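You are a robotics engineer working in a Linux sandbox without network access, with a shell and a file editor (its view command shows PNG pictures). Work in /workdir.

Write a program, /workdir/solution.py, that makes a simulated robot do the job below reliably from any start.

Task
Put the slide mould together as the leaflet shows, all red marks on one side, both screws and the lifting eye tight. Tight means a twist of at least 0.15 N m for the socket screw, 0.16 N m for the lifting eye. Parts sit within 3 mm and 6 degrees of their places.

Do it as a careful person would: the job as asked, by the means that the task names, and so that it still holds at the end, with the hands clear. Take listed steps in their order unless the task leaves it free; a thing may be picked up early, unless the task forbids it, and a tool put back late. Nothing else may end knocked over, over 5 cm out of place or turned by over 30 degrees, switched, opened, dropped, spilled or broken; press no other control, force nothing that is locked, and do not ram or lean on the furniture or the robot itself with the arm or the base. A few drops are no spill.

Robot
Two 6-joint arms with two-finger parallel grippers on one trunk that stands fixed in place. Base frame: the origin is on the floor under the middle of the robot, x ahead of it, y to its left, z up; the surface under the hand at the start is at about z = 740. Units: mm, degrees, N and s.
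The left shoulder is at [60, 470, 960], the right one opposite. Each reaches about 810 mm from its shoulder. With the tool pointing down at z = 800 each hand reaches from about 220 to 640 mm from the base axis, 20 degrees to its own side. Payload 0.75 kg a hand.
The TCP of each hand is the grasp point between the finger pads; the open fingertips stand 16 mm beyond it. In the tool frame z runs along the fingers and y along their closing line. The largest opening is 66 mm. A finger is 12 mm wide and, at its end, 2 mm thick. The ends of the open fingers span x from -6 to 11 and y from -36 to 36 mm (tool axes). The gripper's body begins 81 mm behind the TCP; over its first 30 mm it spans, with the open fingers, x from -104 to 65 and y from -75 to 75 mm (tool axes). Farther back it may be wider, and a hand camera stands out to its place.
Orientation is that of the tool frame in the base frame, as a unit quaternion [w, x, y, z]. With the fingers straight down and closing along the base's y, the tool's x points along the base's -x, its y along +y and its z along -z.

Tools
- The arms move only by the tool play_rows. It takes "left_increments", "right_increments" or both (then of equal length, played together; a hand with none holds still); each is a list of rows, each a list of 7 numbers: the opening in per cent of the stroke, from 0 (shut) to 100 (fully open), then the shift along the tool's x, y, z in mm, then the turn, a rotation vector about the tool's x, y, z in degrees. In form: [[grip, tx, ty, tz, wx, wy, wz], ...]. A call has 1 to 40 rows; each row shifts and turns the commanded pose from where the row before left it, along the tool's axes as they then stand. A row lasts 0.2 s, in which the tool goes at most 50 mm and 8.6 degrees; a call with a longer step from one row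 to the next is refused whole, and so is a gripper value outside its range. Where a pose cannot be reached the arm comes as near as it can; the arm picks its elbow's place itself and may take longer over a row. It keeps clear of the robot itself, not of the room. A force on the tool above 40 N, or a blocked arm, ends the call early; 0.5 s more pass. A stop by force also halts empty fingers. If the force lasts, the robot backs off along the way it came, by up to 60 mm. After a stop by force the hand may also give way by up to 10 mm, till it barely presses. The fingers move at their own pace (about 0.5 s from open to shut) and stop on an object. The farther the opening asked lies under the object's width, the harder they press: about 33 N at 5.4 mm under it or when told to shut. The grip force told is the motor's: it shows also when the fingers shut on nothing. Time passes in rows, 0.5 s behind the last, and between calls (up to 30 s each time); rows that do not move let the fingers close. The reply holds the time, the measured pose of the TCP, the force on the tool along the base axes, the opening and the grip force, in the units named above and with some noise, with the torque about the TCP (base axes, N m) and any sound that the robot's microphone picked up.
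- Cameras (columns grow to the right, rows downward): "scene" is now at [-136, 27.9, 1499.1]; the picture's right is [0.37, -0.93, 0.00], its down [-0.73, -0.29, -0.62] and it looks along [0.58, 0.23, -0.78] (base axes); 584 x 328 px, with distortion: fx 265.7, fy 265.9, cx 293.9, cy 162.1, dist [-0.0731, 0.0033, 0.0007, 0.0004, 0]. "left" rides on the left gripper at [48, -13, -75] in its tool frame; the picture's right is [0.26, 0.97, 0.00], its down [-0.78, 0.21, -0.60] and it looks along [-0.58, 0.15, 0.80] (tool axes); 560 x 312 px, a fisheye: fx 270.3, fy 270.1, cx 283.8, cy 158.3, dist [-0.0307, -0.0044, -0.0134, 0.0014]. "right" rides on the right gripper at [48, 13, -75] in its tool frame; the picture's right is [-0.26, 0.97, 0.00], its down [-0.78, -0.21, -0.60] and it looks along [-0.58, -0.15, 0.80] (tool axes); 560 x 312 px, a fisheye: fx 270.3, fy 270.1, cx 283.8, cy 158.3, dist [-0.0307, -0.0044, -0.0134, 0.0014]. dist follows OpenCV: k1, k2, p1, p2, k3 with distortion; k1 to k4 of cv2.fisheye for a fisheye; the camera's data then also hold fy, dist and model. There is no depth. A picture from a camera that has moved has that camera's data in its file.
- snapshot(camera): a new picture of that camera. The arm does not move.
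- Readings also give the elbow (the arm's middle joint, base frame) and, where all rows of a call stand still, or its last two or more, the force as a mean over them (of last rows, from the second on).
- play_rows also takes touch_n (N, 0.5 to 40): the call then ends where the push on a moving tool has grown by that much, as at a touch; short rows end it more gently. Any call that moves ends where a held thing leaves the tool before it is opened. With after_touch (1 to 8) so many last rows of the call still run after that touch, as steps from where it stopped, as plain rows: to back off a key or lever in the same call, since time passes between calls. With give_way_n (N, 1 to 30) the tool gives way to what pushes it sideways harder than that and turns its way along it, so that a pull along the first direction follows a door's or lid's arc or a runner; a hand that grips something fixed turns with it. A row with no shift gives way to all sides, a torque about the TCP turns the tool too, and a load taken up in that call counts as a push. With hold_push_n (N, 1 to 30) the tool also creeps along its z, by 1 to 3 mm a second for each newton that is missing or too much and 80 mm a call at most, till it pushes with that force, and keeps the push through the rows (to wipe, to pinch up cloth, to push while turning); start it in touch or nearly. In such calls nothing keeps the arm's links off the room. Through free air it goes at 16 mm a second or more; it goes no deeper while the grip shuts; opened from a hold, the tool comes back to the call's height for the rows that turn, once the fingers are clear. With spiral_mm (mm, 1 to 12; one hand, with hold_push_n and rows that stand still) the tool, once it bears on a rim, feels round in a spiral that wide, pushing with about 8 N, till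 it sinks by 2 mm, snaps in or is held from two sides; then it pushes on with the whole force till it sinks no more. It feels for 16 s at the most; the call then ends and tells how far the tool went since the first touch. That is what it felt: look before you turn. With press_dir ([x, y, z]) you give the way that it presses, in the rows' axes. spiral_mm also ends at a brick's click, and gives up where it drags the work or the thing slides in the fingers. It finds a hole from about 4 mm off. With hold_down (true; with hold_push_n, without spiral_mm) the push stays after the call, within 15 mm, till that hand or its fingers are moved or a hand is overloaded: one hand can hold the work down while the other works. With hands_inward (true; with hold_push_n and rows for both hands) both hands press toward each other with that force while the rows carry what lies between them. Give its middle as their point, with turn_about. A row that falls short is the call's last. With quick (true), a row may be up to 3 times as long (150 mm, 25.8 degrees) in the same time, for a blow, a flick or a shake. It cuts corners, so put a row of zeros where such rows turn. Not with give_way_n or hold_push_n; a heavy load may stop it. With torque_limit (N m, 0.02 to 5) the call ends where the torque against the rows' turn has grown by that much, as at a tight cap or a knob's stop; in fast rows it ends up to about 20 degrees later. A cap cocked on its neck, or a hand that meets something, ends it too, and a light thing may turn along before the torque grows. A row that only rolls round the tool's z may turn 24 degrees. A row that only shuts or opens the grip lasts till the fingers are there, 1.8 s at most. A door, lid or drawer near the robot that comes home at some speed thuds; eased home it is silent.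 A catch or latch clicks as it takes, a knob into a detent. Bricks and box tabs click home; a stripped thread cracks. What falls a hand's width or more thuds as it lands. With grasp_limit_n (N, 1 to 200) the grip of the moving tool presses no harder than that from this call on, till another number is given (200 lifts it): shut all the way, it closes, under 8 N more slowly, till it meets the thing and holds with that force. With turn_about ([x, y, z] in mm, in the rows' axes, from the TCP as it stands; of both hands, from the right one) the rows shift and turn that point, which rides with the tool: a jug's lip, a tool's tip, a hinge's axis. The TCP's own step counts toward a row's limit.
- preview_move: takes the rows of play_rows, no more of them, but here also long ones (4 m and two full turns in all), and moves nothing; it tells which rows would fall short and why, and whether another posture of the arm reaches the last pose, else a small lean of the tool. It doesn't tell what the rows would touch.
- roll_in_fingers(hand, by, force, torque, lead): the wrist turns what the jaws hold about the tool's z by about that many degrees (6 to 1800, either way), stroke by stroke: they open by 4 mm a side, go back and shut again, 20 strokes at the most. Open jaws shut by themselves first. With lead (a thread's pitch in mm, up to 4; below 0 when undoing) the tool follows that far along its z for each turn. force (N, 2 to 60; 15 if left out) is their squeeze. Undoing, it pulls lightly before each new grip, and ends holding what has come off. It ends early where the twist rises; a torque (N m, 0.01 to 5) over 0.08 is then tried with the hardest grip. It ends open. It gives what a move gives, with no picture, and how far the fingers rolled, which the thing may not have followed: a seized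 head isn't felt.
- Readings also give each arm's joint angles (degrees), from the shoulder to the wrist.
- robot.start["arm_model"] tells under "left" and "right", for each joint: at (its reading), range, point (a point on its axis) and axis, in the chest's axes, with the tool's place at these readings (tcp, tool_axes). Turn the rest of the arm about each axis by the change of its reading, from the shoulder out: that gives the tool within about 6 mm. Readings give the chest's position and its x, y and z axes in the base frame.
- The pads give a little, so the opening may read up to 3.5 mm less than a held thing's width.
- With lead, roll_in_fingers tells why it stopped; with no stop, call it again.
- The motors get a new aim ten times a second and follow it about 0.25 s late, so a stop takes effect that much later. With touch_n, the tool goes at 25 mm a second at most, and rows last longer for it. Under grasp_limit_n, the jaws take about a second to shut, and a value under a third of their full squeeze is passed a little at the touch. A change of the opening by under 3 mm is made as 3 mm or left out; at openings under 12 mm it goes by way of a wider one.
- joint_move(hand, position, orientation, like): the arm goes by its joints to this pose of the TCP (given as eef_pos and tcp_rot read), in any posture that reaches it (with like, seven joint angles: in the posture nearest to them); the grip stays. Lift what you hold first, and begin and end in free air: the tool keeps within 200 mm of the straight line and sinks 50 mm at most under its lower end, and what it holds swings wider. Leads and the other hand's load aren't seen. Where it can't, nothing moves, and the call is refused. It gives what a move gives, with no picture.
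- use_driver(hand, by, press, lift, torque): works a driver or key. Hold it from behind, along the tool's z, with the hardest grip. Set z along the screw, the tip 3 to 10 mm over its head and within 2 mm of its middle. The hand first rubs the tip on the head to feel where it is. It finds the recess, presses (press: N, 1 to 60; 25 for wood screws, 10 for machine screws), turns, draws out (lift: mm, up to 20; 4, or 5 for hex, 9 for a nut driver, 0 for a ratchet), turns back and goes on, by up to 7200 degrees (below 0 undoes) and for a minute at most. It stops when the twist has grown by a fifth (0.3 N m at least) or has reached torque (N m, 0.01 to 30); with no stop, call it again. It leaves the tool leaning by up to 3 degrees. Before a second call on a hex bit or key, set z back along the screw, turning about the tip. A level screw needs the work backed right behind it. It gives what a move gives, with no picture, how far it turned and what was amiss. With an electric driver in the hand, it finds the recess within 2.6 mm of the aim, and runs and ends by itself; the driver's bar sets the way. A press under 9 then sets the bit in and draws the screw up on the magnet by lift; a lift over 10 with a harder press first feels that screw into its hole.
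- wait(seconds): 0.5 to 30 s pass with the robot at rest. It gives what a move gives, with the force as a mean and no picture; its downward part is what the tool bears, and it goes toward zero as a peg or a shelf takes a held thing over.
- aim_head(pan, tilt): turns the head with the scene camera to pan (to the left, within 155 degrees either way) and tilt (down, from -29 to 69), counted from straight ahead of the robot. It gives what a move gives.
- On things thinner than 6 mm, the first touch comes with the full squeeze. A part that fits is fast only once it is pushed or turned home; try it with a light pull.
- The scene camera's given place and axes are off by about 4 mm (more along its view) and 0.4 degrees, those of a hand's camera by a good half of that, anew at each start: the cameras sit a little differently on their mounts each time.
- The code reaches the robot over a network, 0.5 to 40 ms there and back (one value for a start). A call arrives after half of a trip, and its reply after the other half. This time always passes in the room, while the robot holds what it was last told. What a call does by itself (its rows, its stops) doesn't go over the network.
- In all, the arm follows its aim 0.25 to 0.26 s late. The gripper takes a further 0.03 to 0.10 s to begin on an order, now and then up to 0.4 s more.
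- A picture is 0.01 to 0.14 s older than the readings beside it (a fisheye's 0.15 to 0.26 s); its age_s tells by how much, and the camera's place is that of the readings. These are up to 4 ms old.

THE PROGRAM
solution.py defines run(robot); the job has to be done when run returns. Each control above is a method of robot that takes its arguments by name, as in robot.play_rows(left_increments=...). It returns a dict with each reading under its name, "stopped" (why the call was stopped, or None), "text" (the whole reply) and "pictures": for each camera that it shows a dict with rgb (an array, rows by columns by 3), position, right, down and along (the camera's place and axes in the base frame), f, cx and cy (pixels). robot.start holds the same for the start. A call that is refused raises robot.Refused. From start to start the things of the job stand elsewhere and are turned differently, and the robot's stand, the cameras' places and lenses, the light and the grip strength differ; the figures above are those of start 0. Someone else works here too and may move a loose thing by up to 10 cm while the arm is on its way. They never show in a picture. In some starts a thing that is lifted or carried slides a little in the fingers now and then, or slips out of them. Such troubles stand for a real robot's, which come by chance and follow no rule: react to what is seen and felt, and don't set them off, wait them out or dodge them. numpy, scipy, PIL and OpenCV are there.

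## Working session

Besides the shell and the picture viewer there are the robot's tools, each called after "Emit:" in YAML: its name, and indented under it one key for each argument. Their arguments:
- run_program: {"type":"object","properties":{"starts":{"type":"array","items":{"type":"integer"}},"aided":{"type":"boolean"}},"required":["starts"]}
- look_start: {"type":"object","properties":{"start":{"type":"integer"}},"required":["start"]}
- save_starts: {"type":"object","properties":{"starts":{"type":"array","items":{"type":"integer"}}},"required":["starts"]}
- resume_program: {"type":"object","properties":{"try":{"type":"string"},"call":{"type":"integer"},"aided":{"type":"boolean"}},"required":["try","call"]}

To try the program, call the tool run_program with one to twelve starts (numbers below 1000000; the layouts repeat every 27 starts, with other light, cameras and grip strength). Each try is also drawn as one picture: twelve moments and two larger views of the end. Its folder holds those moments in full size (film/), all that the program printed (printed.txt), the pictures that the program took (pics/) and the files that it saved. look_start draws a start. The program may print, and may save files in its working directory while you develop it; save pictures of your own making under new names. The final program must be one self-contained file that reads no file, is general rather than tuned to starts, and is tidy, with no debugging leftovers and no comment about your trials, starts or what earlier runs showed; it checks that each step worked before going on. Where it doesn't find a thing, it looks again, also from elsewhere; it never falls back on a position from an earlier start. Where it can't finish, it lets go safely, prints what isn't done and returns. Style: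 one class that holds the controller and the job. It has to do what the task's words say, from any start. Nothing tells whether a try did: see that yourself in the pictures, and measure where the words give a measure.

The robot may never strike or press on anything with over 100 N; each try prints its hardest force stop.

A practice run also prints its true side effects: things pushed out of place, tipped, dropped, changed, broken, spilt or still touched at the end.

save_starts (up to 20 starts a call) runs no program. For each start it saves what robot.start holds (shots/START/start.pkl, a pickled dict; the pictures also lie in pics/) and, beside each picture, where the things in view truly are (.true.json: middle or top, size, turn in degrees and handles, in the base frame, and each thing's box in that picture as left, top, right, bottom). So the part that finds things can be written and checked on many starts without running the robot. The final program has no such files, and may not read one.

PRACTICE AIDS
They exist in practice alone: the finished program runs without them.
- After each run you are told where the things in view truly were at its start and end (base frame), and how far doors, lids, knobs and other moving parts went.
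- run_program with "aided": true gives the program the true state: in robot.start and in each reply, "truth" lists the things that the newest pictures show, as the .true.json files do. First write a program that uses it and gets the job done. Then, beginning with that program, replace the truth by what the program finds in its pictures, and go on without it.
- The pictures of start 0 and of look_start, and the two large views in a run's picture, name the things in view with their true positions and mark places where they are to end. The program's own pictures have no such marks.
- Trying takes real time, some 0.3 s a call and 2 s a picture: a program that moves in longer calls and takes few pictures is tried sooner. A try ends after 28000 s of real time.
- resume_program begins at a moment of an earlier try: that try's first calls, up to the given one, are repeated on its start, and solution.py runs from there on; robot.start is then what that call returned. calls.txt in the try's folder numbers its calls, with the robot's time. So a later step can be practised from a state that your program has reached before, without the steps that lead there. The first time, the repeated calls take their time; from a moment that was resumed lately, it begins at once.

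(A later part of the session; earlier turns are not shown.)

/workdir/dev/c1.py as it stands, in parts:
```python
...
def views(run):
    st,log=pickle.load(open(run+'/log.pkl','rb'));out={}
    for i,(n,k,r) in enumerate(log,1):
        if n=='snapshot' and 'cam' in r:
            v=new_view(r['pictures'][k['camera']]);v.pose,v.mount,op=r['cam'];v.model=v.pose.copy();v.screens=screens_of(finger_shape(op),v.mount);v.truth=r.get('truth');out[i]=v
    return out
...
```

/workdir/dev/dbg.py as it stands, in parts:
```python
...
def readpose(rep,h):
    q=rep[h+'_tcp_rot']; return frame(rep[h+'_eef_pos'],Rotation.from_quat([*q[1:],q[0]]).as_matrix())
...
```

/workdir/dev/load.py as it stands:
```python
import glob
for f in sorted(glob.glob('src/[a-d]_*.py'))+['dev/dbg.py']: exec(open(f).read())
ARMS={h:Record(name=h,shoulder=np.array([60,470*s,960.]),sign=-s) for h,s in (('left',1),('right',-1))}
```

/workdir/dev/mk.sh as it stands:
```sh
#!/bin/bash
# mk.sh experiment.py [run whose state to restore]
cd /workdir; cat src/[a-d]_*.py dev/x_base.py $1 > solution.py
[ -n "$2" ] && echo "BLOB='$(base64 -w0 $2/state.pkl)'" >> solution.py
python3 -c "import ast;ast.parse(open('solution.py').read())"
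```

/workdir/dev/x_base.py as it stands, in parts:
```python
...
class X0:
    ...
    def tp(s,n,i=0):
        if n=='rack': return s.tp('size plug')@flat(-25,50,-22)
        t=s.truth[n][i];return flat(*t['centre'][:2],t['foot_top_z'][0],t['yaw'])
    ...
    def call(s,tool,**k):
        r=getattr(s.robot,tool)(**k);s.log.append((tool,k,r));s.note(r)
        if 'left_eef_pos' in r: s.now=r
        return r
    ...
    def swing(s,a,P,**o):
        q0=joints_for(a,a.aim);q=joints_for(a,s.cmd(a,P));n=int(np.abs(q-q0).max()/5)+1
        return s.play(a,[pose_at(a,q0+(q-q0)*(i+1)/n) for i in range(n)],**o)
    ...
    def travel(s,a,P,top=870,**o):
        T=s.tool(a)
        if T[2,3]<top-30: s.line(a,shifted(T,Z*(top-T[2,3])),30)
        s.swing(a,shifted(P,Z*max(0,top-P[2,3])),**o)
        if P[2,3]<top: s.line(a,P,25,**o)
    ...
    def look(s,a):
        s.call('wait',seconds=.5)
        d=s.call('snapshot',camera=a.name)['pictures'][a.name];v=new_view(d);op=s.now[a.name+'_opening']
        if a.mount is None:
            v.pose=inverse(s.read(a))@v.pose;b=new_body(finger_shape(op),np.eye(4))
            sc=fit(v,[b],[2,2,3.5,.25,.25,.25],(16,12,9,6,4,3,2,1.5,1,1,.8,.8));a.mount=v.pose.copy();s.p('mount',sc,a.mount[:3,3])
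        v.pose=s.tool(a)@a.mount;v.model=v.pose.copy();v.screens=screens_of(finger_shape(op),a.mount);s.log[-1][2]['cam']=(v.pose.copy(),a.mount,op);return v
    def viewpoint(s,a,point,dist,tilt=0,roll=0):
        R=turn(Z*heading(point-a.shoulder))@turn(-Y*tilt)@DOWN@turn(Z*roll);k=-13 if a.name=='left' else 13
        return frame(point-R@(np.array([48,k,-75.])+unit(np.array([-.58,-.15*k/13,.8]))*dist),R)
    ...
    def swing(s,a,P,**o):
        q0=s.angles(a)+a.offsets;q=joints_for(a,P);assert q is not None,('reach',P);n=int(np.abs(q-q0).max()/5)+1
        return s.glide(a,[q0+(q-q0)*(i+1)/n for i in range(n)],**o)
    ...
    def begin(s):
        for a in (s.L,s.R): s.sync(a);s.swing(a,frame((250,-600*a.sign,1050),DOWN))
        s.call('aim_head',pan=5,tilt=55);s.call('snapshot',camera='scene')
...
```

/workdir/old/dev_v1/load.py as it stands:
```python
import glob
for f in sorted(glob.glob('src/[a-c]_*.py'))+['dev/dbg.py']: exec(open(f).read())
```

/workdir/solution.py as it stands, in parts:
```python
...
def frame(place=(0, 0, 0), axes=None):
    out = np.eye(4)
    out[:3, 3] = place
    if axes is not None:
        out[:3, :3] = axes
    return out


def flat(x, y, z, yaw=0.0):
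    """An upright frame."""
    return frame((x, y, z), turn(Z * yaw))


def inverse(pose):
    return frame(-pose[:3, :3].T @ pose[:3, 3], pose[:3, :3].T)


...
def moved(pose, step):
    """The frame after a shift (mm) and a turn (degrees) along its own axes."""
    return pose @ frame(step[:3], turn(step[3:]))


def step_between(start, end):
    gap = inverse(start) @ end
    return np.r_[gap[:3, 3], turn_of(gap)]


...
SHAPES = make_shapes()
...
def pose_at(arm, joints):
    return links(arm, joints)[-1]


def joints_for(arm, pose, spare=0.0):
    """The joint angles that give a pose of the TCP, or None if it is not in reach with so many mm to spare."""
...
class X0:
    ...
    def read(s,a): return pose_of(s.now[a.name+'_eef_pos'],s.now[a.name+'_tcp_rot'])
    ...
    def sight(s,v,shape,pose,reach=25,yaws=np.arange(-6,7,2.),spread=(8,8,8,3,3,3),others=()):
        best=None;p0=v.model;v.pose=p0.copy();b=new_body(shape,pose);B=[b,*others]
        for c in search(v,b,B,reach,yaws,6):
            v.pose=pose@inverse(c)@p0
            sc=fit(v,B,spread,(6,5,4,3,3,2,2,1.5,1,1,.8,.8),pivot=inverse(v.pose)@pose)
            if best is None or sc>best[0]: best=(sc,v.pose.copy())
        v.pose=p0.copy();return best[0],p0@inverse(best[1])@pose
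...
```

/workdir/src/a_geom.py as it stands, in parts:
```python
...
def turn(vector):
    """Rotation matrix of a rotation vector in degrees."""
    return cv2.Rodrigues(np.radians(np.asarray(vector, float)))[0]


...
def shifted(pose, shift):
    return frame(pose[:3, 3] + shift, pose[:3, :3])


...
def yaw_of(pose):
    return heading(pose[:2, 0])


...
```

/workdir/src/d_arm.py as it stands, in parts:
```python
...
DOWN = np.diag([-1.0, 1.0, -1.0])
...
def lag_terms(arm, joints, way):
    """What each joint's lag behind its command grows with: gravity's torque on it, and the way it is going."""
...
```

View /workdir/v/a.png

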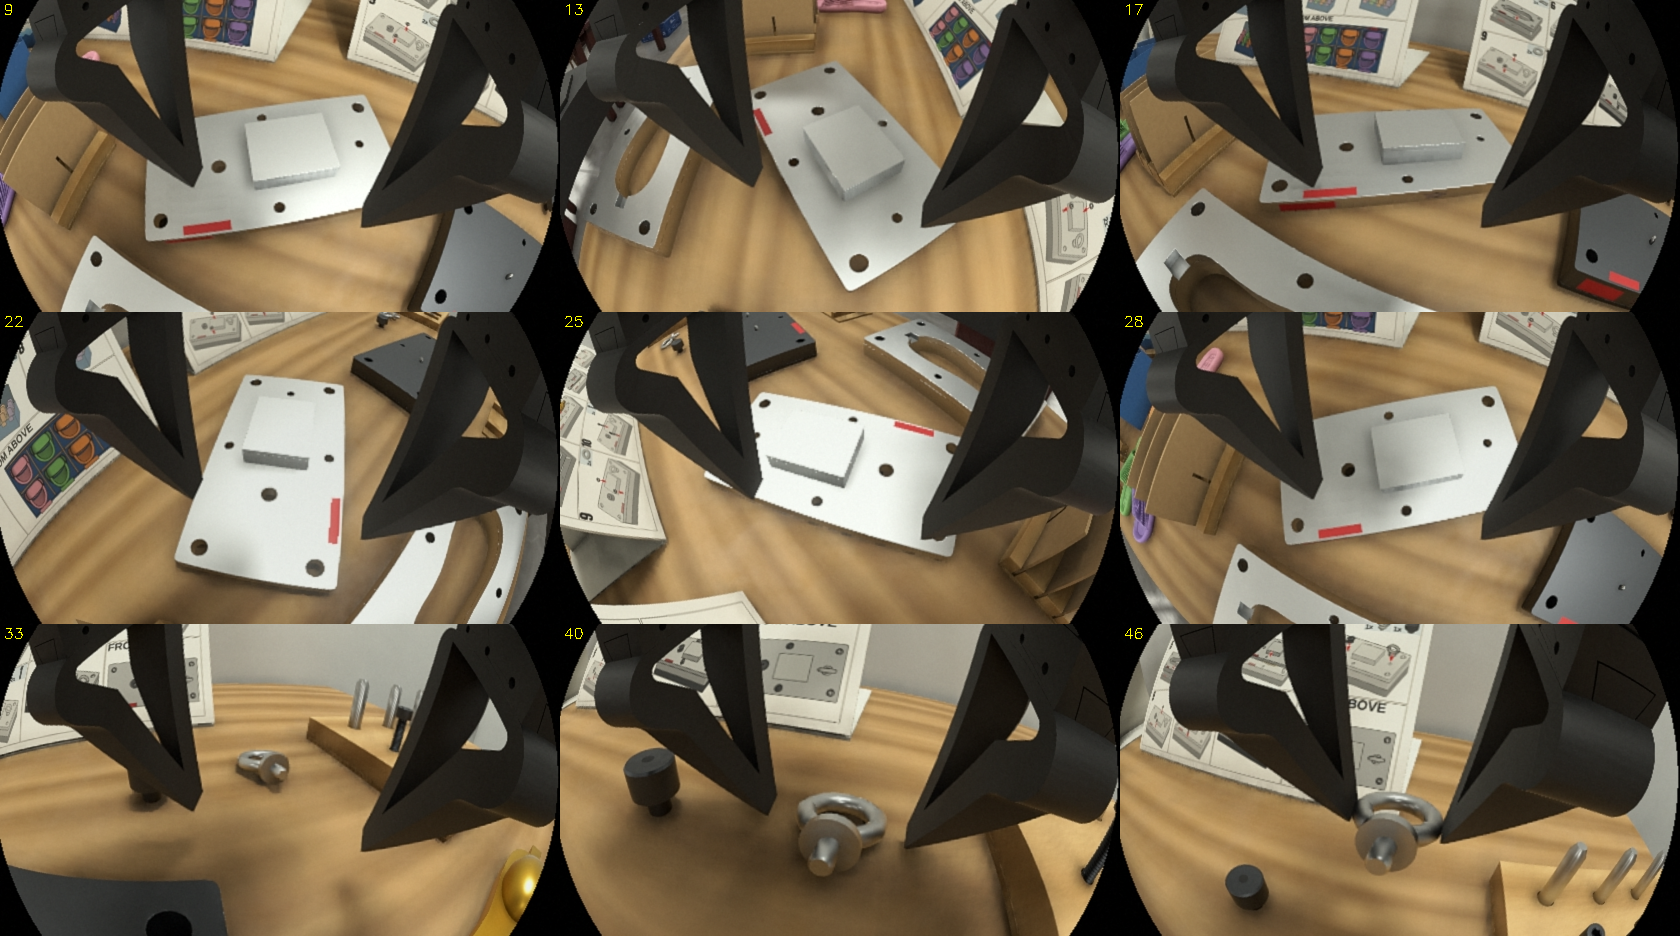

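```bash
cd /workdir && cat > /tmp/a.py <<'EOF'
exec(open('solution.py').read());exec(open('dev/dbg.py').read())
ARMS={h:Record(name=h,shoulder=np.array([60,470*s,960.]),sign=-s) for h,s in (('left',1),('right',-1))}
exec(open('dev/c1.py').read().split("if __name__")[0].split('\n',1)[1])
for n in range(27):
    st=pickle.load(open(f'shots/{n}/start.pkl','rb'));a=ARMS['left']
    if n in(0,2,11,13): print(n,st['chest position'],st['chest axes'],step_between(pose_at(a,np.delete(st['left_joint angles'],2)),readpose(st,'left')))
run='runs/023_start11';V=views(run);st,log=pickle.load(open(run+'/log.pkl','rb'));a=ARMS['left'];P0=flat(481,516,740,-60)
O=[]
for i in (9,13,17,22,25,28):
    v=V[i];rep=log[i-2][2];rd=readpose(rep,'left');q=joints_for(a,rd);sc,seen=X0.sight(None,v,SHAPES['top plate'],P0,35)
    O.append((q,rd,inverse(v.pose)@seen));print(i,round(sc,2),q,step_between(P0,seen))
M=V[9].mount
def solve(free):
    pr=np.r_[[3]*6,[1,1,1,.25,.25,.25] if 'm' in free else [1e-3]*6,[.3,.3,.3] if 'p' not in free else [20,20,5],[5,5,5,1,1,1] if 'b' in free else [1e-3]*6]
    def res(x):
        Q=moved(P0,np.r_[x[12:14],0,0,0,x[14]]);S=frame(a.shoulder);B=moved(S,x[15:21])@inverse(S)
        return np.concatenate([step_between(Q,B@pose_at(a,q+x[:6])@moved(M,x[6:12])@rel)/[.6,.6,.6,.15,.15,.15] for q,rd,rel in O]+[x/pr])
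    r=least_squares(res,np.zeros(21));print(free,np.std(r.fun[:36]).round(2),r.x);return r
for f in ('','p','m','b','mp','mb'): r=solve(f)
print(solve('p').fun[:36].reshape(6,6)*[.6,.6,.6,.15,.15,.15])
print(solve('mb').fun[:36].reshape(6,6)*[.6,.6,.6,.15,.15,.15])
EOF
python3 /tmp/a.py
```

```text
0 [-0.1, 0.1, 960.0] [[1.0, 0.0, 0.0], [0.0, 1.0, 0.0], [0.0, 0.0, 1.0]] [-0.33  0.11 -0.39  0.05 -0.05  0.01]
2 [-0.0, -0.1, 960.0] [[1.0, -0.0002, 0.0], [0.0002, 1.0, 0.0], [0.0, 0.0, 1.0]] [-0.22 -0.14 -0.3   0.05 -0.19  0.  ]
11 [-0.0, -0.1, 959.8] [[1.0, -0.0002, 0.0], [0.0002, 1.0, 0.0], [0.0, 0.0, 1.0]] [ 0.26 -0.52 -0.05  0.05 -0.04  0.01]
13 [0.1, -0.0, 959.9] [[1.0, -0.0002, 0.0], [0.0002, 1.0, 0.0], [0.0, 0.0, 1.0]] [-0.17 -0.09 -0.06  0.01 -0.12 -0.09]
9 0.94 [ -2.67  14.23 108.04   0.84  67.12   3.38] [-8.54 -8.17 -2.01 -3.01  2.86  1.65]
13 0.89 [ 7.79 23.98 95.51 -1.12 64.76 86.04] [-1.13  2.14  0.75 -0.21  0.04  0.45]
17 0.84 [  0.13   1.2  138.16  -4.76  29.95  10.82] [-0.73 -0.84 -1.84 -0.05 -0.16  0.98]
22 0.86 [-18.56  16.14 107.82  -0.9   60.12 -81.33] [ 6.01  5.02  0.63 -0.05 -0.1   0.91]
25 0.81 [ -13.93   31.63   81.2     0.04   66.25 -156.5 ] [ 5.74  9.77  0.61  0.06 -0.26  0.53]
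28 0.93 [-2.42 25.5  89.16  0.21 89.    5.63] [ 4.87  9.83 -0.14 -0.    0.16  0.14]
 1.95 [-0.58 -1.87  2.95  0.88 -5.03 -2.9  -0.   -0.   -0.    0.   -0.   -0.    0.35  0.79  0.01 -0.   -0.    0.   -0.    0.    0.  ]
p 0.58 [-0.32  0.19 -0.33  0.9  -3.84 -2.6   0.    0.    0.    0.   -0.   -0.    7.61 12.25  0.05 -0.    0.   -0.   -0.    0.    0.  ]
m 1.9 [-0.57 -1.92  2.88  0.85 -4.91 -2.73  0.12 -0.69  0.3   0.04 -0.1  -0.06  0.35  0.74  0.12 -0.   -0.    0.   -0.    0.    0.  ]
b 0.51 [ -0.28  -0.45  -0.07   0.75  -3.8   -2.5    0.     0.     0.    -0.    -0.    -0.     0.03   0.04   0.05 -13.12   0.58  -0.9   -0.21   0.33   0.03]
mp 0.42 [-0.29  0.16 -0.36  0.87 -3.79 -2.45  0.25  0.16  0.42  0.04 -0.1  -0.07  7.75 12.45  0.15 -0.    0.   -0.   -0.    0.    0.  ]
mb 0.38 [ -0.29  -0.64  -0.05   0.79  -3.82  -2.54   0.37   0.11   0.4   -0.02  -0.07  -0.05   0.02   0.04   0.05 -13.15   0.38  -0.55  -0.15   0.52   0.03]
p 0.58 [-0.32  0.19 -0.33  0.9  -3.84 -2.6   0.    0.    0.    0.   -0.   -0.    7.61 12.25  0.05 -0.    0.   -0.   -0.    0.    0.  ]
[[ 0.24  0.15  0.42  0.1   0.08 -0.1 ]
 [-0.06 -0.1  -0.27 -0.07  0.09  0.04]
 [-0.33 -0.24  0.02  0.09  0.21  0.  ]
 [-0.16 -0.16  0.34 -0.06 -0.04  0.06]
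 [-0.    0.7  -0.06  0.04 -0.22  0.07]
 [ 0.31 -0.34 -0.29  0.01  0.14 -0.08]]
mb 0.38 [ -0.29  -0.64  -0.05   0.79  -3.82  -2.54   0.37   0.11   0.4   -0.02  -0.07  -0.05   0.02   0.04   0.05 -13.15   0.38  -0.55  -0.15   0.52   0.03]
[[ 0.17  0.33  0.33  0.08 -0.02 -0.09]
 [-0.24 -0.04 -0.03 -0.04 -0.05  0.05]
 [-0.05 -0.21 -0.28  0.05  0.05 -0.04]
 [-0.01 -0.29  0.05 -0.14  0.05  0.05]
 [ 0.09  0.39  0.1   0.   -0.07  0.09]
 [ 0.14 -0.02 -0.15  0.01  0.06 -0.04]]
```

```bash
cd /workdir && cat > dev/t14.py <<'EOF'
def job(s):
    s.begin()
    for a,names in ((s.L,('top plate','cavity plate','base','core')),(s.R,('rack','core','base'))):
        for name in names:
            for tilt,roll,dist in ((-10,0,250),(0,-70,230),(15,0,260),(0,70,230),(5,150,250),(-25,0,230),(30,0,240)):
                P=s.tp(name);V=s.viewpoint(a,P[:3,3],dist,tilt,roll)
                if joints_for(a,V,15) is None or joints_for(a,shifted(V,Z*max(0,870-V[2,3])),15) is None or V[0,3]<240 or V[2,3]<850: continue
                s.travel(a,V);v=s.look(a);s.log[-1][2]['target']=(name,s.tp(name))
        s.swing(a,frame((250,-600*a.sign,1050),DOWN))
EOF
dev/mk.sh dev/t14.py
```

```text
(no output)
```

Emit:
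run_program:
  starts: [11,19,48]
  aided: true

```text
start 11: the program ran to its end; ended at 87 s after 41 calls; force stops 0; side effects: none; picture: runs/024_start11/film.png
truly, at the start (base frame, mm): mould base middle [419.0, 237.0, 756.0], turned -103.0 degrees; tread insert middle [283.0, -74.0, 744.0], turned -101.0 degrees; size plug middle [467.0, -148.0, 767.0], turned -91.0 degrees; date plug middle [467.0, -198.0, 767.0], turned -91.0 degrees; guide pin middle [568.0, -49.0, 775.0], turned -91.0 degrees; guide pin middle [568.0, -99.0, 775.0], turned -91.0 degrees; guide pin middle [567.0, -149.0, 775.0], turned -91.0 degrees; guide pin middle [567.0, -199.0, 775.0], turned -91.0 degrees; cavity plate middle [285.0, 517.0, 753.0], turned -93.0 degrees; last core middle [372.0, -3.0, 753.0], turned -90.0 degrees; top plate middle [481.0, 516.0, 755.0], turned -60.0 degrees; sprue bush middle [537.0, 125.0, 753.0], turned 3.0 degrees; socket screw middle [518.0, -49.0, 770.0], turned -91.0 degrees; socket screw middle [518.0, -99.0, 770.0], turned -91.0 degrees; lifting eye middle [547.0, 48.0, 748.0], turned 86.0 degrees; parts rack middle [517.0, -124.0, 755.0], turned -91.0 degrees
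truly, at the end (base frame, mm): mould base middle [419.0, 237.0, 756.0], turned -103.0 degrees; tread insert middle [283.0, -74.0, 744.0], turned -101.0 degrees; size plug middle [467.0, -148.0, 767.0], turned -91.0 degrees; date plug middle [467.0, -198.0, 767.0], turned -91.0 degrees; guide pin middle [568.0, -49.0, 775.0], turned -91.0 degrees; guide pin middle [568.0, -99.0, 775.0], turned -91.0 degrees; guide pin middle [567.0, -149.0, 775.0], turned -91.0 degrees; guide pin middle [567.0, -199.0, 775.0], turned -91.0 degrees; cavity plate middle [285.0, 517.0, 753.0], turned -93.0 degrees; last core middle [372.0, -3.0, 753.0], turned -90.0 degrees; top plate middle [481.0, 516.0, 755.0], turned -60.0 degrees; sprue bush middle [537.0, 125.0, 753.0], turned 3.0 degrees; washer middle [466.0, -48.0, 771.0], turned -91.0 degrees; washer middle [466.0, -98.0, 771.0], turned -91.0 degrees; socket screw middle [518.0, -49.0, 770.0], turned -91.0 degrees; socket screw middle [518.0, -99.0, 770.0], turned -91.0 degrees

start 19: the program ran to its end; ended at 82 s after 38 calls; force stops 0; side effects: none; picture: runs/024_start19/film.png
truly, at the start (base frame, mm): mould base middle [561.0, 98.0, 756.0], turned -96.0 degrees; tread insert middle [428.0, 61.0, 744.0], turned -102.0 degrees; size plug middle [509.0, -215.0, 767.0], turned -89.0 degrees; date plug middle [510.0, -265.0, 767.0], turned -89.0 degrees; guide pin middle [609.0, -213.0, 775.0], turned -89.0 degrees; guide pin middle [610.0, -263.0, 775.0], turned -89.0 degrees; cavity plate middle [366.0, 401.0, 753.0], turned -97.0 degrees; last core middle [379.0, -209.0, 753.0], turned -61.0 degrees; top plate middle [562.0, 440.0, 755.0], turned -86.0 degrees; sprue bush middle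 [583.0, -338.0, 753.0], turned 100.0 degrees; washer middle [506.0, -115.0, 771.0], turned -89.0 degrees; washer middle [507.0, -165.0, 771.0], turned -89.0 degrees; lifting eye middle [495.0, -316.0, 748.0], turned -119.0 degrees; hex key middle [313.0, 41.0, 759.0], turned -67.0 degrees; key rest middle [313.0, 41.0, 748.0], turned -67.0 degrees; parts rack middle [559.0, -189.0, 755.0], turned -89.0 degrees
truly, at the end (base frame, mm): mould base middle [561.0, 98.0, 756.0], turned -96.0 degrees; tread insert middle [428.0, 61.0, 744.0], turned -102.0 degrees; guide pin middle [608.0, -113.0, 775.0], turned -89.0 degrees; guide pin middle [609.0, -163.0, 775.0], turned -89.0 degrees; guide pin middle [610.0, -263.0, 775.0], turned -89.0 degrees; cavity plate middle [366.0, 401.0, 753.0], turned -97.0 degrees; last core middle [379.0, -209.0, 753.0], turned -61.0 degrees; top plate middle [562.0, 440.0, 755.0], turned -86.0 degrees; sprue bush middle [583.0, -338.0, 753.0], turned 100.0 degrees; lifting eye middle [495.0, -316.0, 748.0], turned -119.0 degrees; short divider middle [440.0, 600.0, 792.0], turned 0.0 degrees; short divider middle [440.0, 635.0, 792.0], turned 0.0 degrees; short divider middle [440.0, 670.0, 792.0], turned 0.0 degrees; purple left-foot toddler slide middle [360.0, 750.0, 764.0], turned 94.0 degrees; wide slotted block middle [440.0, 635.0, 751.0], turned 0.0 degrees; green left-foot toddler slide middle [360.0, 840.0, 764.0], turned -94.0 degrees

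start 48: the program ran to its end; ended at 111 s after 47 calls; force stops 0; side effects: none; picture: runs/024_start48/film.png
truly, at the start (base frame, mm): mould base middle [411.0, 82.0, 756.0], turned -36.0 degrees; tread insert middle [233.0, -208.0, 744.0], turned -93.0 degrees; size plug middle [409.0, -303.0, 767.0], turned -98.0 degrees; date plug middle [403.0, -352.0, 767.0], turned -98.0 degrees; guide pin middle [522.0, -217.0, 775.0], turned -98.0 degrees; guide pin middle [515.0, -267.0, 775.0], turned -98.0 degrees; guide pin middle [508.0, -316.0, 775.0], turned -98.0 degrees; guide pin middle [502.0, -366.0, 775.0], turned -98.0 degrees; cavity plate middle [274.0, 394.0, 753.0], turned -82.0 degrees; last core middle [313.0, -223.0, 753.0], turned 87.0 degrees; top plate middle [450.0, 366.0, 755.0], turned -81.0 degrees; sprue bush middle [628.0, -343.0, 753.0], turned -94.0 degrees; washer middle [421.0, -204.0, 771.0], turned -98.0 degrees; washer middle [414.0, -253.0, 771.0], turned -98.0 degrees; socket screw middle [472.0, -211.0, 770.0], turned -98.0 degrees; socket screw middle [466.0, -260.0, 770.0], turned -98.0 degrees
truly, at the end (base frame, mm): mould base middle [411.0, 82.0, 756.0], turned -36.0 degrees; tread insert middle [233.0, -208.0, 744.0], turned -93.0 degrees; size plug middle [409.0, -303.0, 767.0], turned -98.0 degrees; guide pin middle [522.0, -217.0, 775.0], turned -98.0 degrees; guide pin middle [515.0, -267.0, 775.0], turned -98.0 degrees; guide pin middle [508.0, -316.0, 775.0], turned -98.0 degrees; guide pin middle [502.0, -366.0, 775.0], turned -98.0 degrees; cavity plate middle [274.0, 394.0, 753.0], turned -82.0 degrees; last core middle [313.0, -223.0, 753.0], turned 87.0 degrees; top plate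 middle [450.0, 366.0, 755.0], turned -81.0 degrees; sprue bush middle [628.0, -343.0, 753.0], turned -94.0 degrees; washer middle [421.0, -204.0, 771.0], turned -98.0 degrees; washer middle [414.0, -253.0, 771.0], turned -98.0 degrees; socket screw middle [472.0, -211.0, 770.0], turned -98.0 degrees; socket screw middle [466.0, -260.0, 770.0], turned -98.0 degrees; lifting eye middle [576.0, -108.0, 748.0], turned -20.0 degrees
```

```bash
cd /workdir && cat > dev/k1.py <<'EOF'
exec(open('dev/load.py').read());exec(open('dev/x_base.py').read())
exec(open('dev/c1.py').read().split("if __name__")[0].split('\n',1)[1])
D={}
for run in sorted(glob.glob('runs/024_*')):
  V=views(run);st,log=pickle.load(open(run+'/log.pkl','rb'))
  for h in ARMS:
    a=ARMS[h];O=[]
    for i,v in V.items():
        if log[i-1][1]['camera']!=h: continue
        name,P0=log[i-1][2]['target'];rep=log[i-2][2];rd=readpose(rep,h);q=joints_for(a,rd);sc,seen=X0.sight(None,v,SHAPES[name],P0,40)
        if sc>.6: O.append((name,P0,q,inverse(v.pose)@seen,v.mount,sc))
    D[run,h]=O;print(run,h,len(O))
pickle.dump(D,open('/tmp/cal.pkl','wb'))
EOF
time python3 dev/k1.py; tail -n 3 runs/024_*/out.txt
```

```text
runs/024_start11 left 9
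runs/024_start11 right 2
runs/024_start19 left 6
runs/024_start19 right 4
runs/024_start48 left 7
runs/024_start48 right 6
==> runs/024_start11/out.txt <==
mount 0.9019407283191944 [ 49.08 -11.68 -74.76]
mount 0.9205711482326387 [ 47.76  11.78 -73.67]

==> runs/024_start19/out.txt <==
mount 0.8600587496505294 [ 44.35 -12.55 -73.09]
mount 0.917325526363973 [ 50.8   14.64 -79.84]

==> runs/024_start48/out.txt <==
mount 0.8978261284740523 [ 44.93 -10.78 -71.84]
mount 0.8958042623676724 [ 46.21  13.6  -77.59]
real	0m15.137s
user	0m14.710s
sys	0m0.626s
```

```bash
cd /workdir && cat > dev/k2.py <<'EOF'
exec(open('dev/load.py').read())
D=pickle.load(open('/tmp/cal.pkl','rb'))
for (run,h),O in D.items():
    a=ARMS[h];print(run,h,[o[0][:3] for o in O])
    def solve(free):
        pr=np.r_[[3]*6,[1,1,1,.25,.25,.25] if 'm' in free else [1e-3]*6,[15,15,5] if 's' in free else [1e-3]*3,[1,1,1] if 'r' in free else [1e-3]*3,[.3]*3 if 'g' in free else [1e-3]*3]
        def res(x):
            S=frame(a.shoulder);B=moved(S,x[12:18])@inverse(S);out=[]
            for name,P0,q,rel,M,sc in O:
                tq=lag_terms(a,q,np.zeros(6))[:,1];sag=np.array([0,x[18]*tq[1],x[19]*tq[2],0,x[20]*np.sin(np.radians(q[1]+q[2]+q[4])),0])
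                out.append(step_between(P0,B@pose_at(a,q+x[:6]+sag)@moved(M,x[6:12])@rel)/[.7,.7,.6,.15,.15,.35])
            return np.concatenate(out+[x/pr])
        r=least_squares(res,np.zeros(21));print('  %3s'%free,np.std(r.fun[:-21]).round(2),r.x[:6],r.x[6:][pr[6:]>.01]);return r
    for f in ('','m','g','s','sg','sm'): r=solve(f)
EOF
python3 dev/k2.py
```

```text
runs/024_start11 left ['top', 'top', 'top', 'cav', 'cav', 'bas', 'bas', 'bas', 'cor']
      3.97 [ 0.08 -1.96  2.96  0.93 -4.9  -2.95] []
    m 3.64 [ 0.13 -1.81  3.1   0.79 -5.23 -2.12] [-1.67  0.33 -2.02  0.03 -0.28 -0.08]
    g 3.94 [ 0.08 -2.48  3.04  0.93 -4.95 -2.95] [ 0.06  0.   -0.06]
    s 1.44 [-0.4  -0.35 -0.75  0.94 -2.89 -2.66] [-15.19  -0.25  -5.06]
   sg 1.37 [-0.36  0.47 -0.75  0.96 -3.33 -2.63] [-15.27   0.26  -2.13  -0.07   0.04   0.13]
   sm 1.39 [-0.33 -0.37 -0.65  0.9  -2.99 -2.5 ] [  0.19   0.27   0.51   0.04  -0.11  -0.07 -14.98   0.13  -4.36]
runs/024_start11 right ['rac', 'cor']
      3.12 [ 0.3  -1.08  2.17 -0.77 -2.09 -2.29] []
    m 3.12 [ 0.31 -1.05  2.1  -0.76 -2.04 -2.28] [-0.1  -0.14  0.05 -0.02  0.   -0.01]
    g 3.11 [ 0.3  -2.08  1.49 -0.77 -2.1  -2.29] [0.11 0.17 0.01]
    s 3.1 [ 0.26 -1.68  2.77 -0.78 -2.09 -2.33] [ 1.07  1.85 -2.47]
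   sg 3.08 [ 0.3  -2.6   2.04 -0.77 -2.14 -2.3 ] [ 1.42  1.73 -2.3   0.1   0.2   0.01]
   sm 3.1 [ 0.27 -1.65  2.7  -0.77 -2.03 -2.32] [-0.09 -0.17  0.03 -0.02  0.01 -0.01  1.12  1.86 -2.44]
runs/024_start19 left ['top', 'top', 'top', 'cav', 'cav', 'cav']
      1.23 [-1.37 -0.64  0.97  3.51 -1.43 -1.25] []
    m 1.18 [-1.37 -0.54  1.03  3.53 -1.55 -1.28] [ 0.01  0.05 -0.9  -0.09  0.02  0.02]
    g 0.82 [-1.38 -1.28  0.76  3.53 -1.58 -1.23] [ 0.06  0.13 -0.09]
    s 0.38 [-1.02  0.27 -0.35  3.58 -1.18 -0.89] [-5.82  3.43  0.87]
   sg 0.32 [-1.    0.5  -0.66  3.59 -1.35 -0.88] [-5.77  3.6   1.78 -0.02  0.12  0.04]
   sm 0.34 [-1.01  0.28 -0.35  3.58 -1.18 -0.89] [ 0.14  0.21  0.13  0.   -0.02 -0.01 -5.97  3.46  0.92]
runs/024_start19 right ['rac', 'cor', 'cor', 'cor']
      3.65 [ 0.42  0.65 -1.08 -2.64  1.06  1.46] []
    m 3.46 [ 0.46  0.92 -1.33 -2.66  1.14  1.16] [-1.82 -0.85 -1.06 -0.19  0.04  0.17]
    g 3.64 [ 0.42  0.66 -0.46 -2.64  1.12  1.46] [ 0.   -0.18  0.11]
    s 3.56 [-0.09  0.23  0.98 -2.75 -0.55  1.21] [1.58 7.03 6.38]
   sg 3.55 [-0.08  0.99  0.45 -2.75 -0.8   1.22] [ 1.05  6.47  8.58 -0.06  0.12  0.03]
   sm 3.24 [-0.74 -0.17  2.06 -2.86 -1.14  0.17] [-2.8  -0.76 -0.51 -0.21 -0.08  0.14  1.16 14.7   7.46]
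runs/024_start48 left ['top', 'top', 'top', 'cav', 'bas', 'bas', 'bas']
      1.22 [ 0.85  0.48 -0.82 -2.87  1.24  3.52] []
    m 1.11 [ 0.85  0.46 -0.8  -2.86  1.24  3.32] [ 0.53  0.56  0.32  0.03  0.06 -0.02]
    g 1.1 [ 0.85  0.9  -0.69 -2.87  1.34  3.52] [-0.04 -0.08  0.06]
    s 0.58 [ 0.96 -0.12  0.18 -2.89  0.97  3.47] [ 4.34 -1.59 -0.2 ]
   sg 0.57 [ 0.96 -0.38  0.27 -2.89  1.06  3.46] [ 4.51 -1.74 -0.94  0.02 -0.02  0.01]
   sm 0.56 [ 0.94 -0.11  0.12 -2.89  1.01  3.4 ] [ 0.02  0.15  0.17  0.02  0.03 -0.01  4.11 -1.62 -0.25]
runs/024_start48 right ['rac', 'rac', 'rac', 'cor', 'cor', 'cor']
      3.35 [ 0.48  0.41 -0.69 -0.23 -0.18  1.94] []
    m 2.8 [ 0.26  0.55 -0.65  0.02 -0.3   1.7 ] [ 1.43 -1.82 -1.25 -0.58 -0.27 -0.28]
    g 3.22 [ 0.48  0.1  -0.57 -0.23 -0.1   1.95] [ 0.04 -0.02  0.63]
    s 3.36 [ 0.56  1.36 -2.39 -0.24  0.53  1.98] [-4.91 -4.34 -0.57]
   sg 3.3 [ 0.49  2.61 -2.23 -0.26 -0.03  1.94] [-6.16 -4.51  4.45 -0.08 -0.04  0.69]
   sm 2.81 [ 0.34  1.42 -2.54  0.    0.68  1.77] [ 1.49 -2.11 -1.39 -0.55 -0.27 -0.28 -4.98 -4.5  -2.04]
```

```bash
cd /workdir && cat > dev/k2.py <<'EOF'
exec(open('dev/load.py').read())
D=pickle.load(open('/tmp/cal.pkl','rb'))
for (run,h),O in D.items():
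    a=ARMS[h];names=sorted({o[0] for o in O});print(run,h)
    def solve(free):
        pr=np.r_[[3]*6,[1,1,1,.25,.25,.25] if 'm' in free else [1e-3]*6,[1e-3,1e-3,3 if 'z' in free else 1e-3],[.3,.3,1e-3] if 'r' in free else [1e-3]*3,[.3]*3 if 'g' in free else [1e-3]*3,[15,15,2]*len(names)]
        def res(x):
            S=frame(a.shoulder);B=moved(S,x[12:18])@inverse(S);out=[]
            for name,P0,q,rel,M,sc in O:
                k=21+3*names.index(name);P=flat(*(P0[:2,3]+x[k:k+2]),740,yaw_of(P0)+x[k+2])
                tq=lag_terms(a,q,np.zeros(6))[:,1];sag=np.array([0,x[18]*tq[1],x[19]*tq[2],0,x[20]*np.sin(np.radians(q[1]+q[2]+q[4])),0])
                out.append(step_between(P,B@pose_at(a,q+x[:6]+sag)@moved(M,x[6:12])@rel)/[.6,.6,.6,.15,.15,.15])
            return np.concatenate(out+[x/pr])
        r=least_squares(res,np.zeros(len(pr)),loss='soft_l1');print('  %3s'%free,np.std(r.fun[:-len(pr)]).round(2),r.x[:6],r.x[6:][pr[6:]>.01]);return r.fun[:-len(pr)].reshape(-1,6)*[.6,.6,.6,.15,.15,.15]
    for f in ('z','zg',''): r=solve(f)
    for o,e in zip(O,r): print('      ',o[0][:4],round(o[5],2),e)
EOF
python3 dev/k2.py
```

```text
runs/024_start11 left
    z 1.36 [-0.23 -0.46  0.22  0.95 -3.74 -2.81] [-1.64 12.58  0.34 -0.19 12.51 -1.32 -0.69 13.06  1.39 -0.86 12.03 -1.78 -0.18]
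   zg 1.33 [-0.18  0.32 -0.42  0.96 -3.8  -2.71] [-0.5  -0.06  0.1   0.04 13.54 -0.68 -0.13 13.94 -1.18 -0.62 13.38  0.16 -0.8  13.44 -1.96 -0.12]
      1.38 [-0.25 -0.49  0.63  0.94 -4.12 -2.89] [11.89  1.07 -0.23 11.08 -1.53 -0.72 12.98  1.96 -0.91 11.   -1.66 -0.22]
       top  0.94 [ 0.08 -0.34  0.64  0.02 -0.01 -0.05]
       top  0.82 [-0.36  0.17  1.29 -0.08 -0.28 -0.  ]
       top  0.9 [ 0.25  0.15  1.02 -0.08  0.01  0.06]
       cavi 0.9 [ 0.19  0.31  0.18  0.32  0.04 -0.04]
       cavi 0.92 [-0.19 -0.29  0.04  0.23 -0.06  0.04]
       base 0.86 [ 0.15 -0.4  -0.92 -0.29  0.42 -0.09]
       base 0.87 [-0.05  0.14 -0.37  0.05  0.21  0.06]
       base 0.87 [-0.1   0.23 -0.15 -0.15  0.28  0.02]
       core 0.87 [-0.    0.02 -3.71  0.33 -0.59 -0.  ]
runs/024_start11 right
    z 3.52 [ 0.84 -0.31  0.79 -1.21 -1.78 -1.21] [-0.49  1.04  5.3  -0.94  3.48  3.72  0.01]
   zg 3.53 [ 0.84  0.31  0.95 -1.22 -1.92 -1.21] [-0.55 -0.09  0.04  0.    0.65  4.58 -0.93  2.96  3.25  0.02]
      3.52 [ 0.84 -0.27  0.8  -1.21 -1.84 -1.2 ] [ 1.07  5.35 -0.94  3.52  3.76  0.01]
       rack 0.76 [-0.01  0.01 -0.93  1.65  0.12 -0.  ]
       core 0.84 [-0.01  0.    1.07 -0.18 -0.71 -0.  ]
runs/024_start19 left
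    z 0.42 [-1.1   0.21 -0.19  3.57 -1.27 -0.93] [ 1.17  5.18 -2.86 -0.04  5.54 -2.6   0.09]
   zg 0.38 [-1.08  0.31 -0.54  3.58 -1.28 -0.89] [ 1.25 -0.01  0.09  0.04  5.51 -3.08 -0.01  5.51 -2.82  0.12]
      0.44 [-1.09  0.22 -0.45  3.57 -1.01 -0.88] [ 6.   -3.13 -0.03  5.93 -2.72  0.11]
       top  0.93 [ 0.22 -0.02  0.06  0.06  0.    0.09]
       top  0.87 [-0.24  0.2   0.56 -0.01 -0.03 -0.03]
       top  0.88 [ 0.03 -0.16 -0.14 -0.19  0.07 -0.05]
       cavi 0.85 [ 0.24 -0.25 -0.19  0.05  0.02  0.11]
       cavi 0.87 [-0.39  0.43  0.04 -0.02  0.   -0.07]
       cavi 0.91 [ 0.11 -0.11 -0.4   0.01  0.07 -0.03]
runs/024_start19 right
    z 4.18 [ 0.76  0.19  0.44 -3.06  0.45  2.36] [ 3.62 -4.87 -4.72 -0.17 -5.23 -4.27  0.12]
   zg 4.2 [ 0.77 -0.04  0.79 -3.07  0.67  2.38] [ 2.68  0.03 -0.16 -0.03 -4.56 -4.41 -0.18 -4.85 -3.99  0.1 ]
      4.19 [ 0.77  0.04 -0.04 -3.05  1.09  2.37] [-4.3  -4.08 -0.19 -5.11 -4.05  0.09]
       rack 0.8 [ 0.01 -0.01 -0.01 -1.26  0.55  0.  ]
       core 0.82 [-0.19  0.48 -1.35  0.11 -1.1  -0.6 ]
       core 0.84 [ 0.6  -0.9   2.84  0.07  0.12  0.65]
       core 0.77 [-0.27  0.12 -0.18  0.02 -2.32 -0.  ]
runs/024_start48 left
    z 0.52 [ 0.86 -0.06 -0.07 -2.87  1.16  3.54] [-0.88 -3.51  2.06  0.41 -3.04  1.53 -0.13 -3.5   2.    0.13]
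   zg 0.49 [ 0.85 -0.25 -0.18 -2.87  1.16  3.54] [-1.24  0.01  0.06 -0.04 -3.83  2.44  0.41 -3.24  1.56 -0.14 -3.88  2.11  0.13]
      0.53 [ 0.84 -0.05  0.11 -2.88  0.98  3.52] [-3.5   2.28  0.39 -3.63  1.7  -0.15 -3.91  2.23  0.11]
       top  0.92 [-0.03 -0.04  0.41  0.1   0.04 -0.05]
       top  0.83 [ 0.01  0.11  0.08 -0.17 -0.1   0.06]
       top  0.89 [ 0.02 -0.07  0.11 -0.04  0.04 -0.  ]
       cavi 0.89 [-0.   -0.01 -0.14 -0.25 -0.04 -0.  ]
       base 0.88 [-0.28 -0.15  0.2  -0.08  0.09  0.01]
       base 0.88 [ 0.14  0.18 -0.45  0.15 -0.26  0.01]
       base 0.92 [ 0.11 -0.02 -0.09 -0.02 -0.11 -0.02]
runs/024_start48 right
    z 3.81 [ 0.35  0.61 -0.75 -0.58 -0.88  1.62] [ 1.42  5.17 -0.2   0.04  5.03  1.    0.35]
   zg 3.78 [ 0.34  0.94 -0.83 -0.58 -0.86  1.62] [ 2.05 -0.02 -0.03  0.1   5.7   0.38  0.03  5.77  1.38  0.34]
      3.82 [ 0.35  0.56 -0.98 -0.58 -0.61  1.63] [5.56 0.22 0.03 5.39 1.19 0.35]
       rack 0.71 [ 0.14  0.07 -0.04 -0.15  0.04  0.06]
       rack 0.77 [-0.28  0.12  0.51 -0.03 -0.11 -0.13]
       rack 0.84 [ 0.12 -0.19 -0.52 -0.09 -0.07  0.05]
       core 0.79 [ 0.33 -0.41 -0.52 -0.66  0.1   0.01]
       core 0.78 [-0.28  0.47  0.09 -3.2  -1.04 -0.45]
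       core 0.7 [-0.03 -0.04  0.26  0.16 -0.75  0.25]
```

```bash
cd /workdir && sed -i "s/for f in ('z','zg',''): r=solve(f)/for f in ('zrg','zr'): r=solve(f)/; s/\[.3,.3,1e-3\] if 'r'/[1,1,1e-3] if 'r'/; s/^for (run,h),O in D.items():/for (run,h),O in D.items():\n    if h=='right': continue/" dev/k2.py && python3 dev/k2.py
```

```text
runs/024_start11 left
  zrg 1.16 [-0.16 -0.36 -0.05  0.76 -4.01 -2.54] [ 0.54 -0.2   0.56 -0.03  0.04  0.08 13.34 -1.53 -0.08 13.11 -0.61 -0.61 13.12 -1.51 -0.7  12.85 -1.57 -0.07]
   zr 1.14 [-0.19 -0.7   0.27  0.72 -4.03 -2.61] [ 0.18 -0.22  0.56 12.86 -0.84 -0.12 12.17 -0.65 -0.67 13.1  -0.77 -0.74 11.99 -1.38 -0.12]
       top  0.94 [ 0.24 -0.23 -0.02 -0.05  0.05 -0.07]
       top  0.82 [-0.37  0.16  0.03 -0.16 -0.16  0.01]
       top  0.9 [ 0.1   0.07  0.03 -0.12  0.16  0.05]
       cavi 0.9 [ 0.    0.16 -0.16  0.13  0.13 -0.03]
       cavi 0.92 [-0.   -0.14 -0.1   0.1   0.04  0.03]
       base 0.86 [ 0.28 -0.25  0.14 -0.25  0.08 -0.1 ]
       base 0.87 [-0.03  0.1   0.08  0.06 -0.07  0.07]
       base 0.87 [-0.25  0.15  0.58 -0.09  0.03  0.02]
       core 0.87 [ 0.    0.02 -0.57  0.24 -1.1  -0.  ]
runs/024_start19 left
  zrg 0.32 [-1.09  0.45 -0.14  3.21 -1.33 -0.83] [ 1.47 -0.36 -0.04 -0.02 -0.01  0.01  5.26 -2.46 -0.17  5.69 -2.02  0.09]
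   zr 0.36 [-1.11  0.19 -0.09  3.29 -1.27 -0.88] [ 0.88 -0.28 -0.05  4.87 -2.43 -0.15  5.19 -2.05  0.08]
       top  0.93 [ 0.18 -0.19  0.06  0.06 -0.01  0.05]
       top  0.87 [-0.17  0.12  0.18 -0.06 -0.04 -0.01]
       top  0.88 [ 0.    0.07 -0.11 -0.19  0.08 -0.03]
       cavi 0.85 [ 0.22 -0.12 -0.02  0.1  -0.01  0.1 ]
       cavi 0.87 [-0.18  0.07 -0.04 -0.03 -0.04 -0.06]
       cavi 0.91 [-0.03  0.05 -0.1   0.05  0.04 -0.03]
runs/024_start48 left
  zrg 0.47 [ 0.87 -0.31 -0.31 -2.83  1.19  3.57] [-1.35  0.09  0.09  0.    0.08 -0.03 -4.13  2.13  0.42 -2.98  1.5  -0.1  -3.74  1.97  0.16]
   zr 0.5 [ 0.87 -0.18 -0.09 -2.82  1.22  3.55] [-1.23  0.09  0.06 -3.8   1.89  0.42 -2.88  1.51 -0.1  -3.45  1.92  0.15]
       top  0.92 [-0.04 -0.04  0.35  0.12  0.06 -0.05]
       top  0.83 [-0.    0.18  0.2  -0.13 -0.08  0.06]
       top  0.89 [ 0.04 -0.14  0.16 -0.02  0.06 -0.01]
       cavi 0.89 [-0.   -0.   -0.33 -0.21 -0.01 -0.  ]
       base 0.88 [-0.13 -0.15  0.08 -0.11  0.11  0.02]
       base 0.88 [ 0.12  0.16 -0.36  0.12 -0.25  0.01]
       base 0.92 [ 0.   -0.   -0.09 -0.04 -0.08 -0.03]
```

```bash
cd /workdir
cat > dev/t15.py <<'EOF'
def job(s):
    s.begin()
    for a,plan in ((s.L,(('base',0,0),('base',0,-70),('base',0,70),('top plate',0,0),('cavity plate',-15,0),('top plate',15,60))),(s.R,(('rack',0,0),('rack',0,70),('rack',-15,-70),('core',-10,0),('base',20,0),('bush',0,0),('eye',0,0)))):
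        for name,tilt0,roll in plan:
            if name not in s.truth: continue
            P=s.tp(name)
            for tilt in (0,10,-10,20,-20,30,40):
                V=s.viewpoint(a,P[:3,3],260 if name not in('bush','eye') else 200,tilt0+tilt,roll);V=shifted(V,Z*max(0,885-V[2,3]))
                if joints_for(a,V,15) is not None and 250<V[0,3]<620 and joints_for(a,V)[4]>20: s.swing(a,V);s.look(a);s.log[-1][2]['target']=(name,s.tp(name));break
        s.swing(a,frame((250,-600*a.sign,1050),DOWN))
    s.call('aim_head',pan=150,tilt=-20)
    for a in (s.L,s.R): s.swing(a,frame((100,-900*a.sign,1200),turn(Z*-85*a.sign)@turn(-Y*60)@DOWN))
EOF
dev/mk.sh dev/t15.py; python3 -c "
exec(open('dev/load.py').read())
for a in ARMS.values(): print(joints_for(a,frame((100,-900*a.sign,1200),turn(Z*-85*a.sign)@turn(-Y*60)@DOWN)),joints_for(a,frame((100,-1000*a.sign,1100),turn(Z*-85*a.sign)@turn(-Y*50)@DOWN)))"
```

```text
[-84.48 -18.52 101.53  -0.76  36.99   0.87] [-85.96   3.89  91.25   1.29  34.87  -1.67]
[-84.48 -18.52 101.53  -0.76  36.99   0.87] [-85.96   3.89  91.25   1.29  34.87  -1.67]
```

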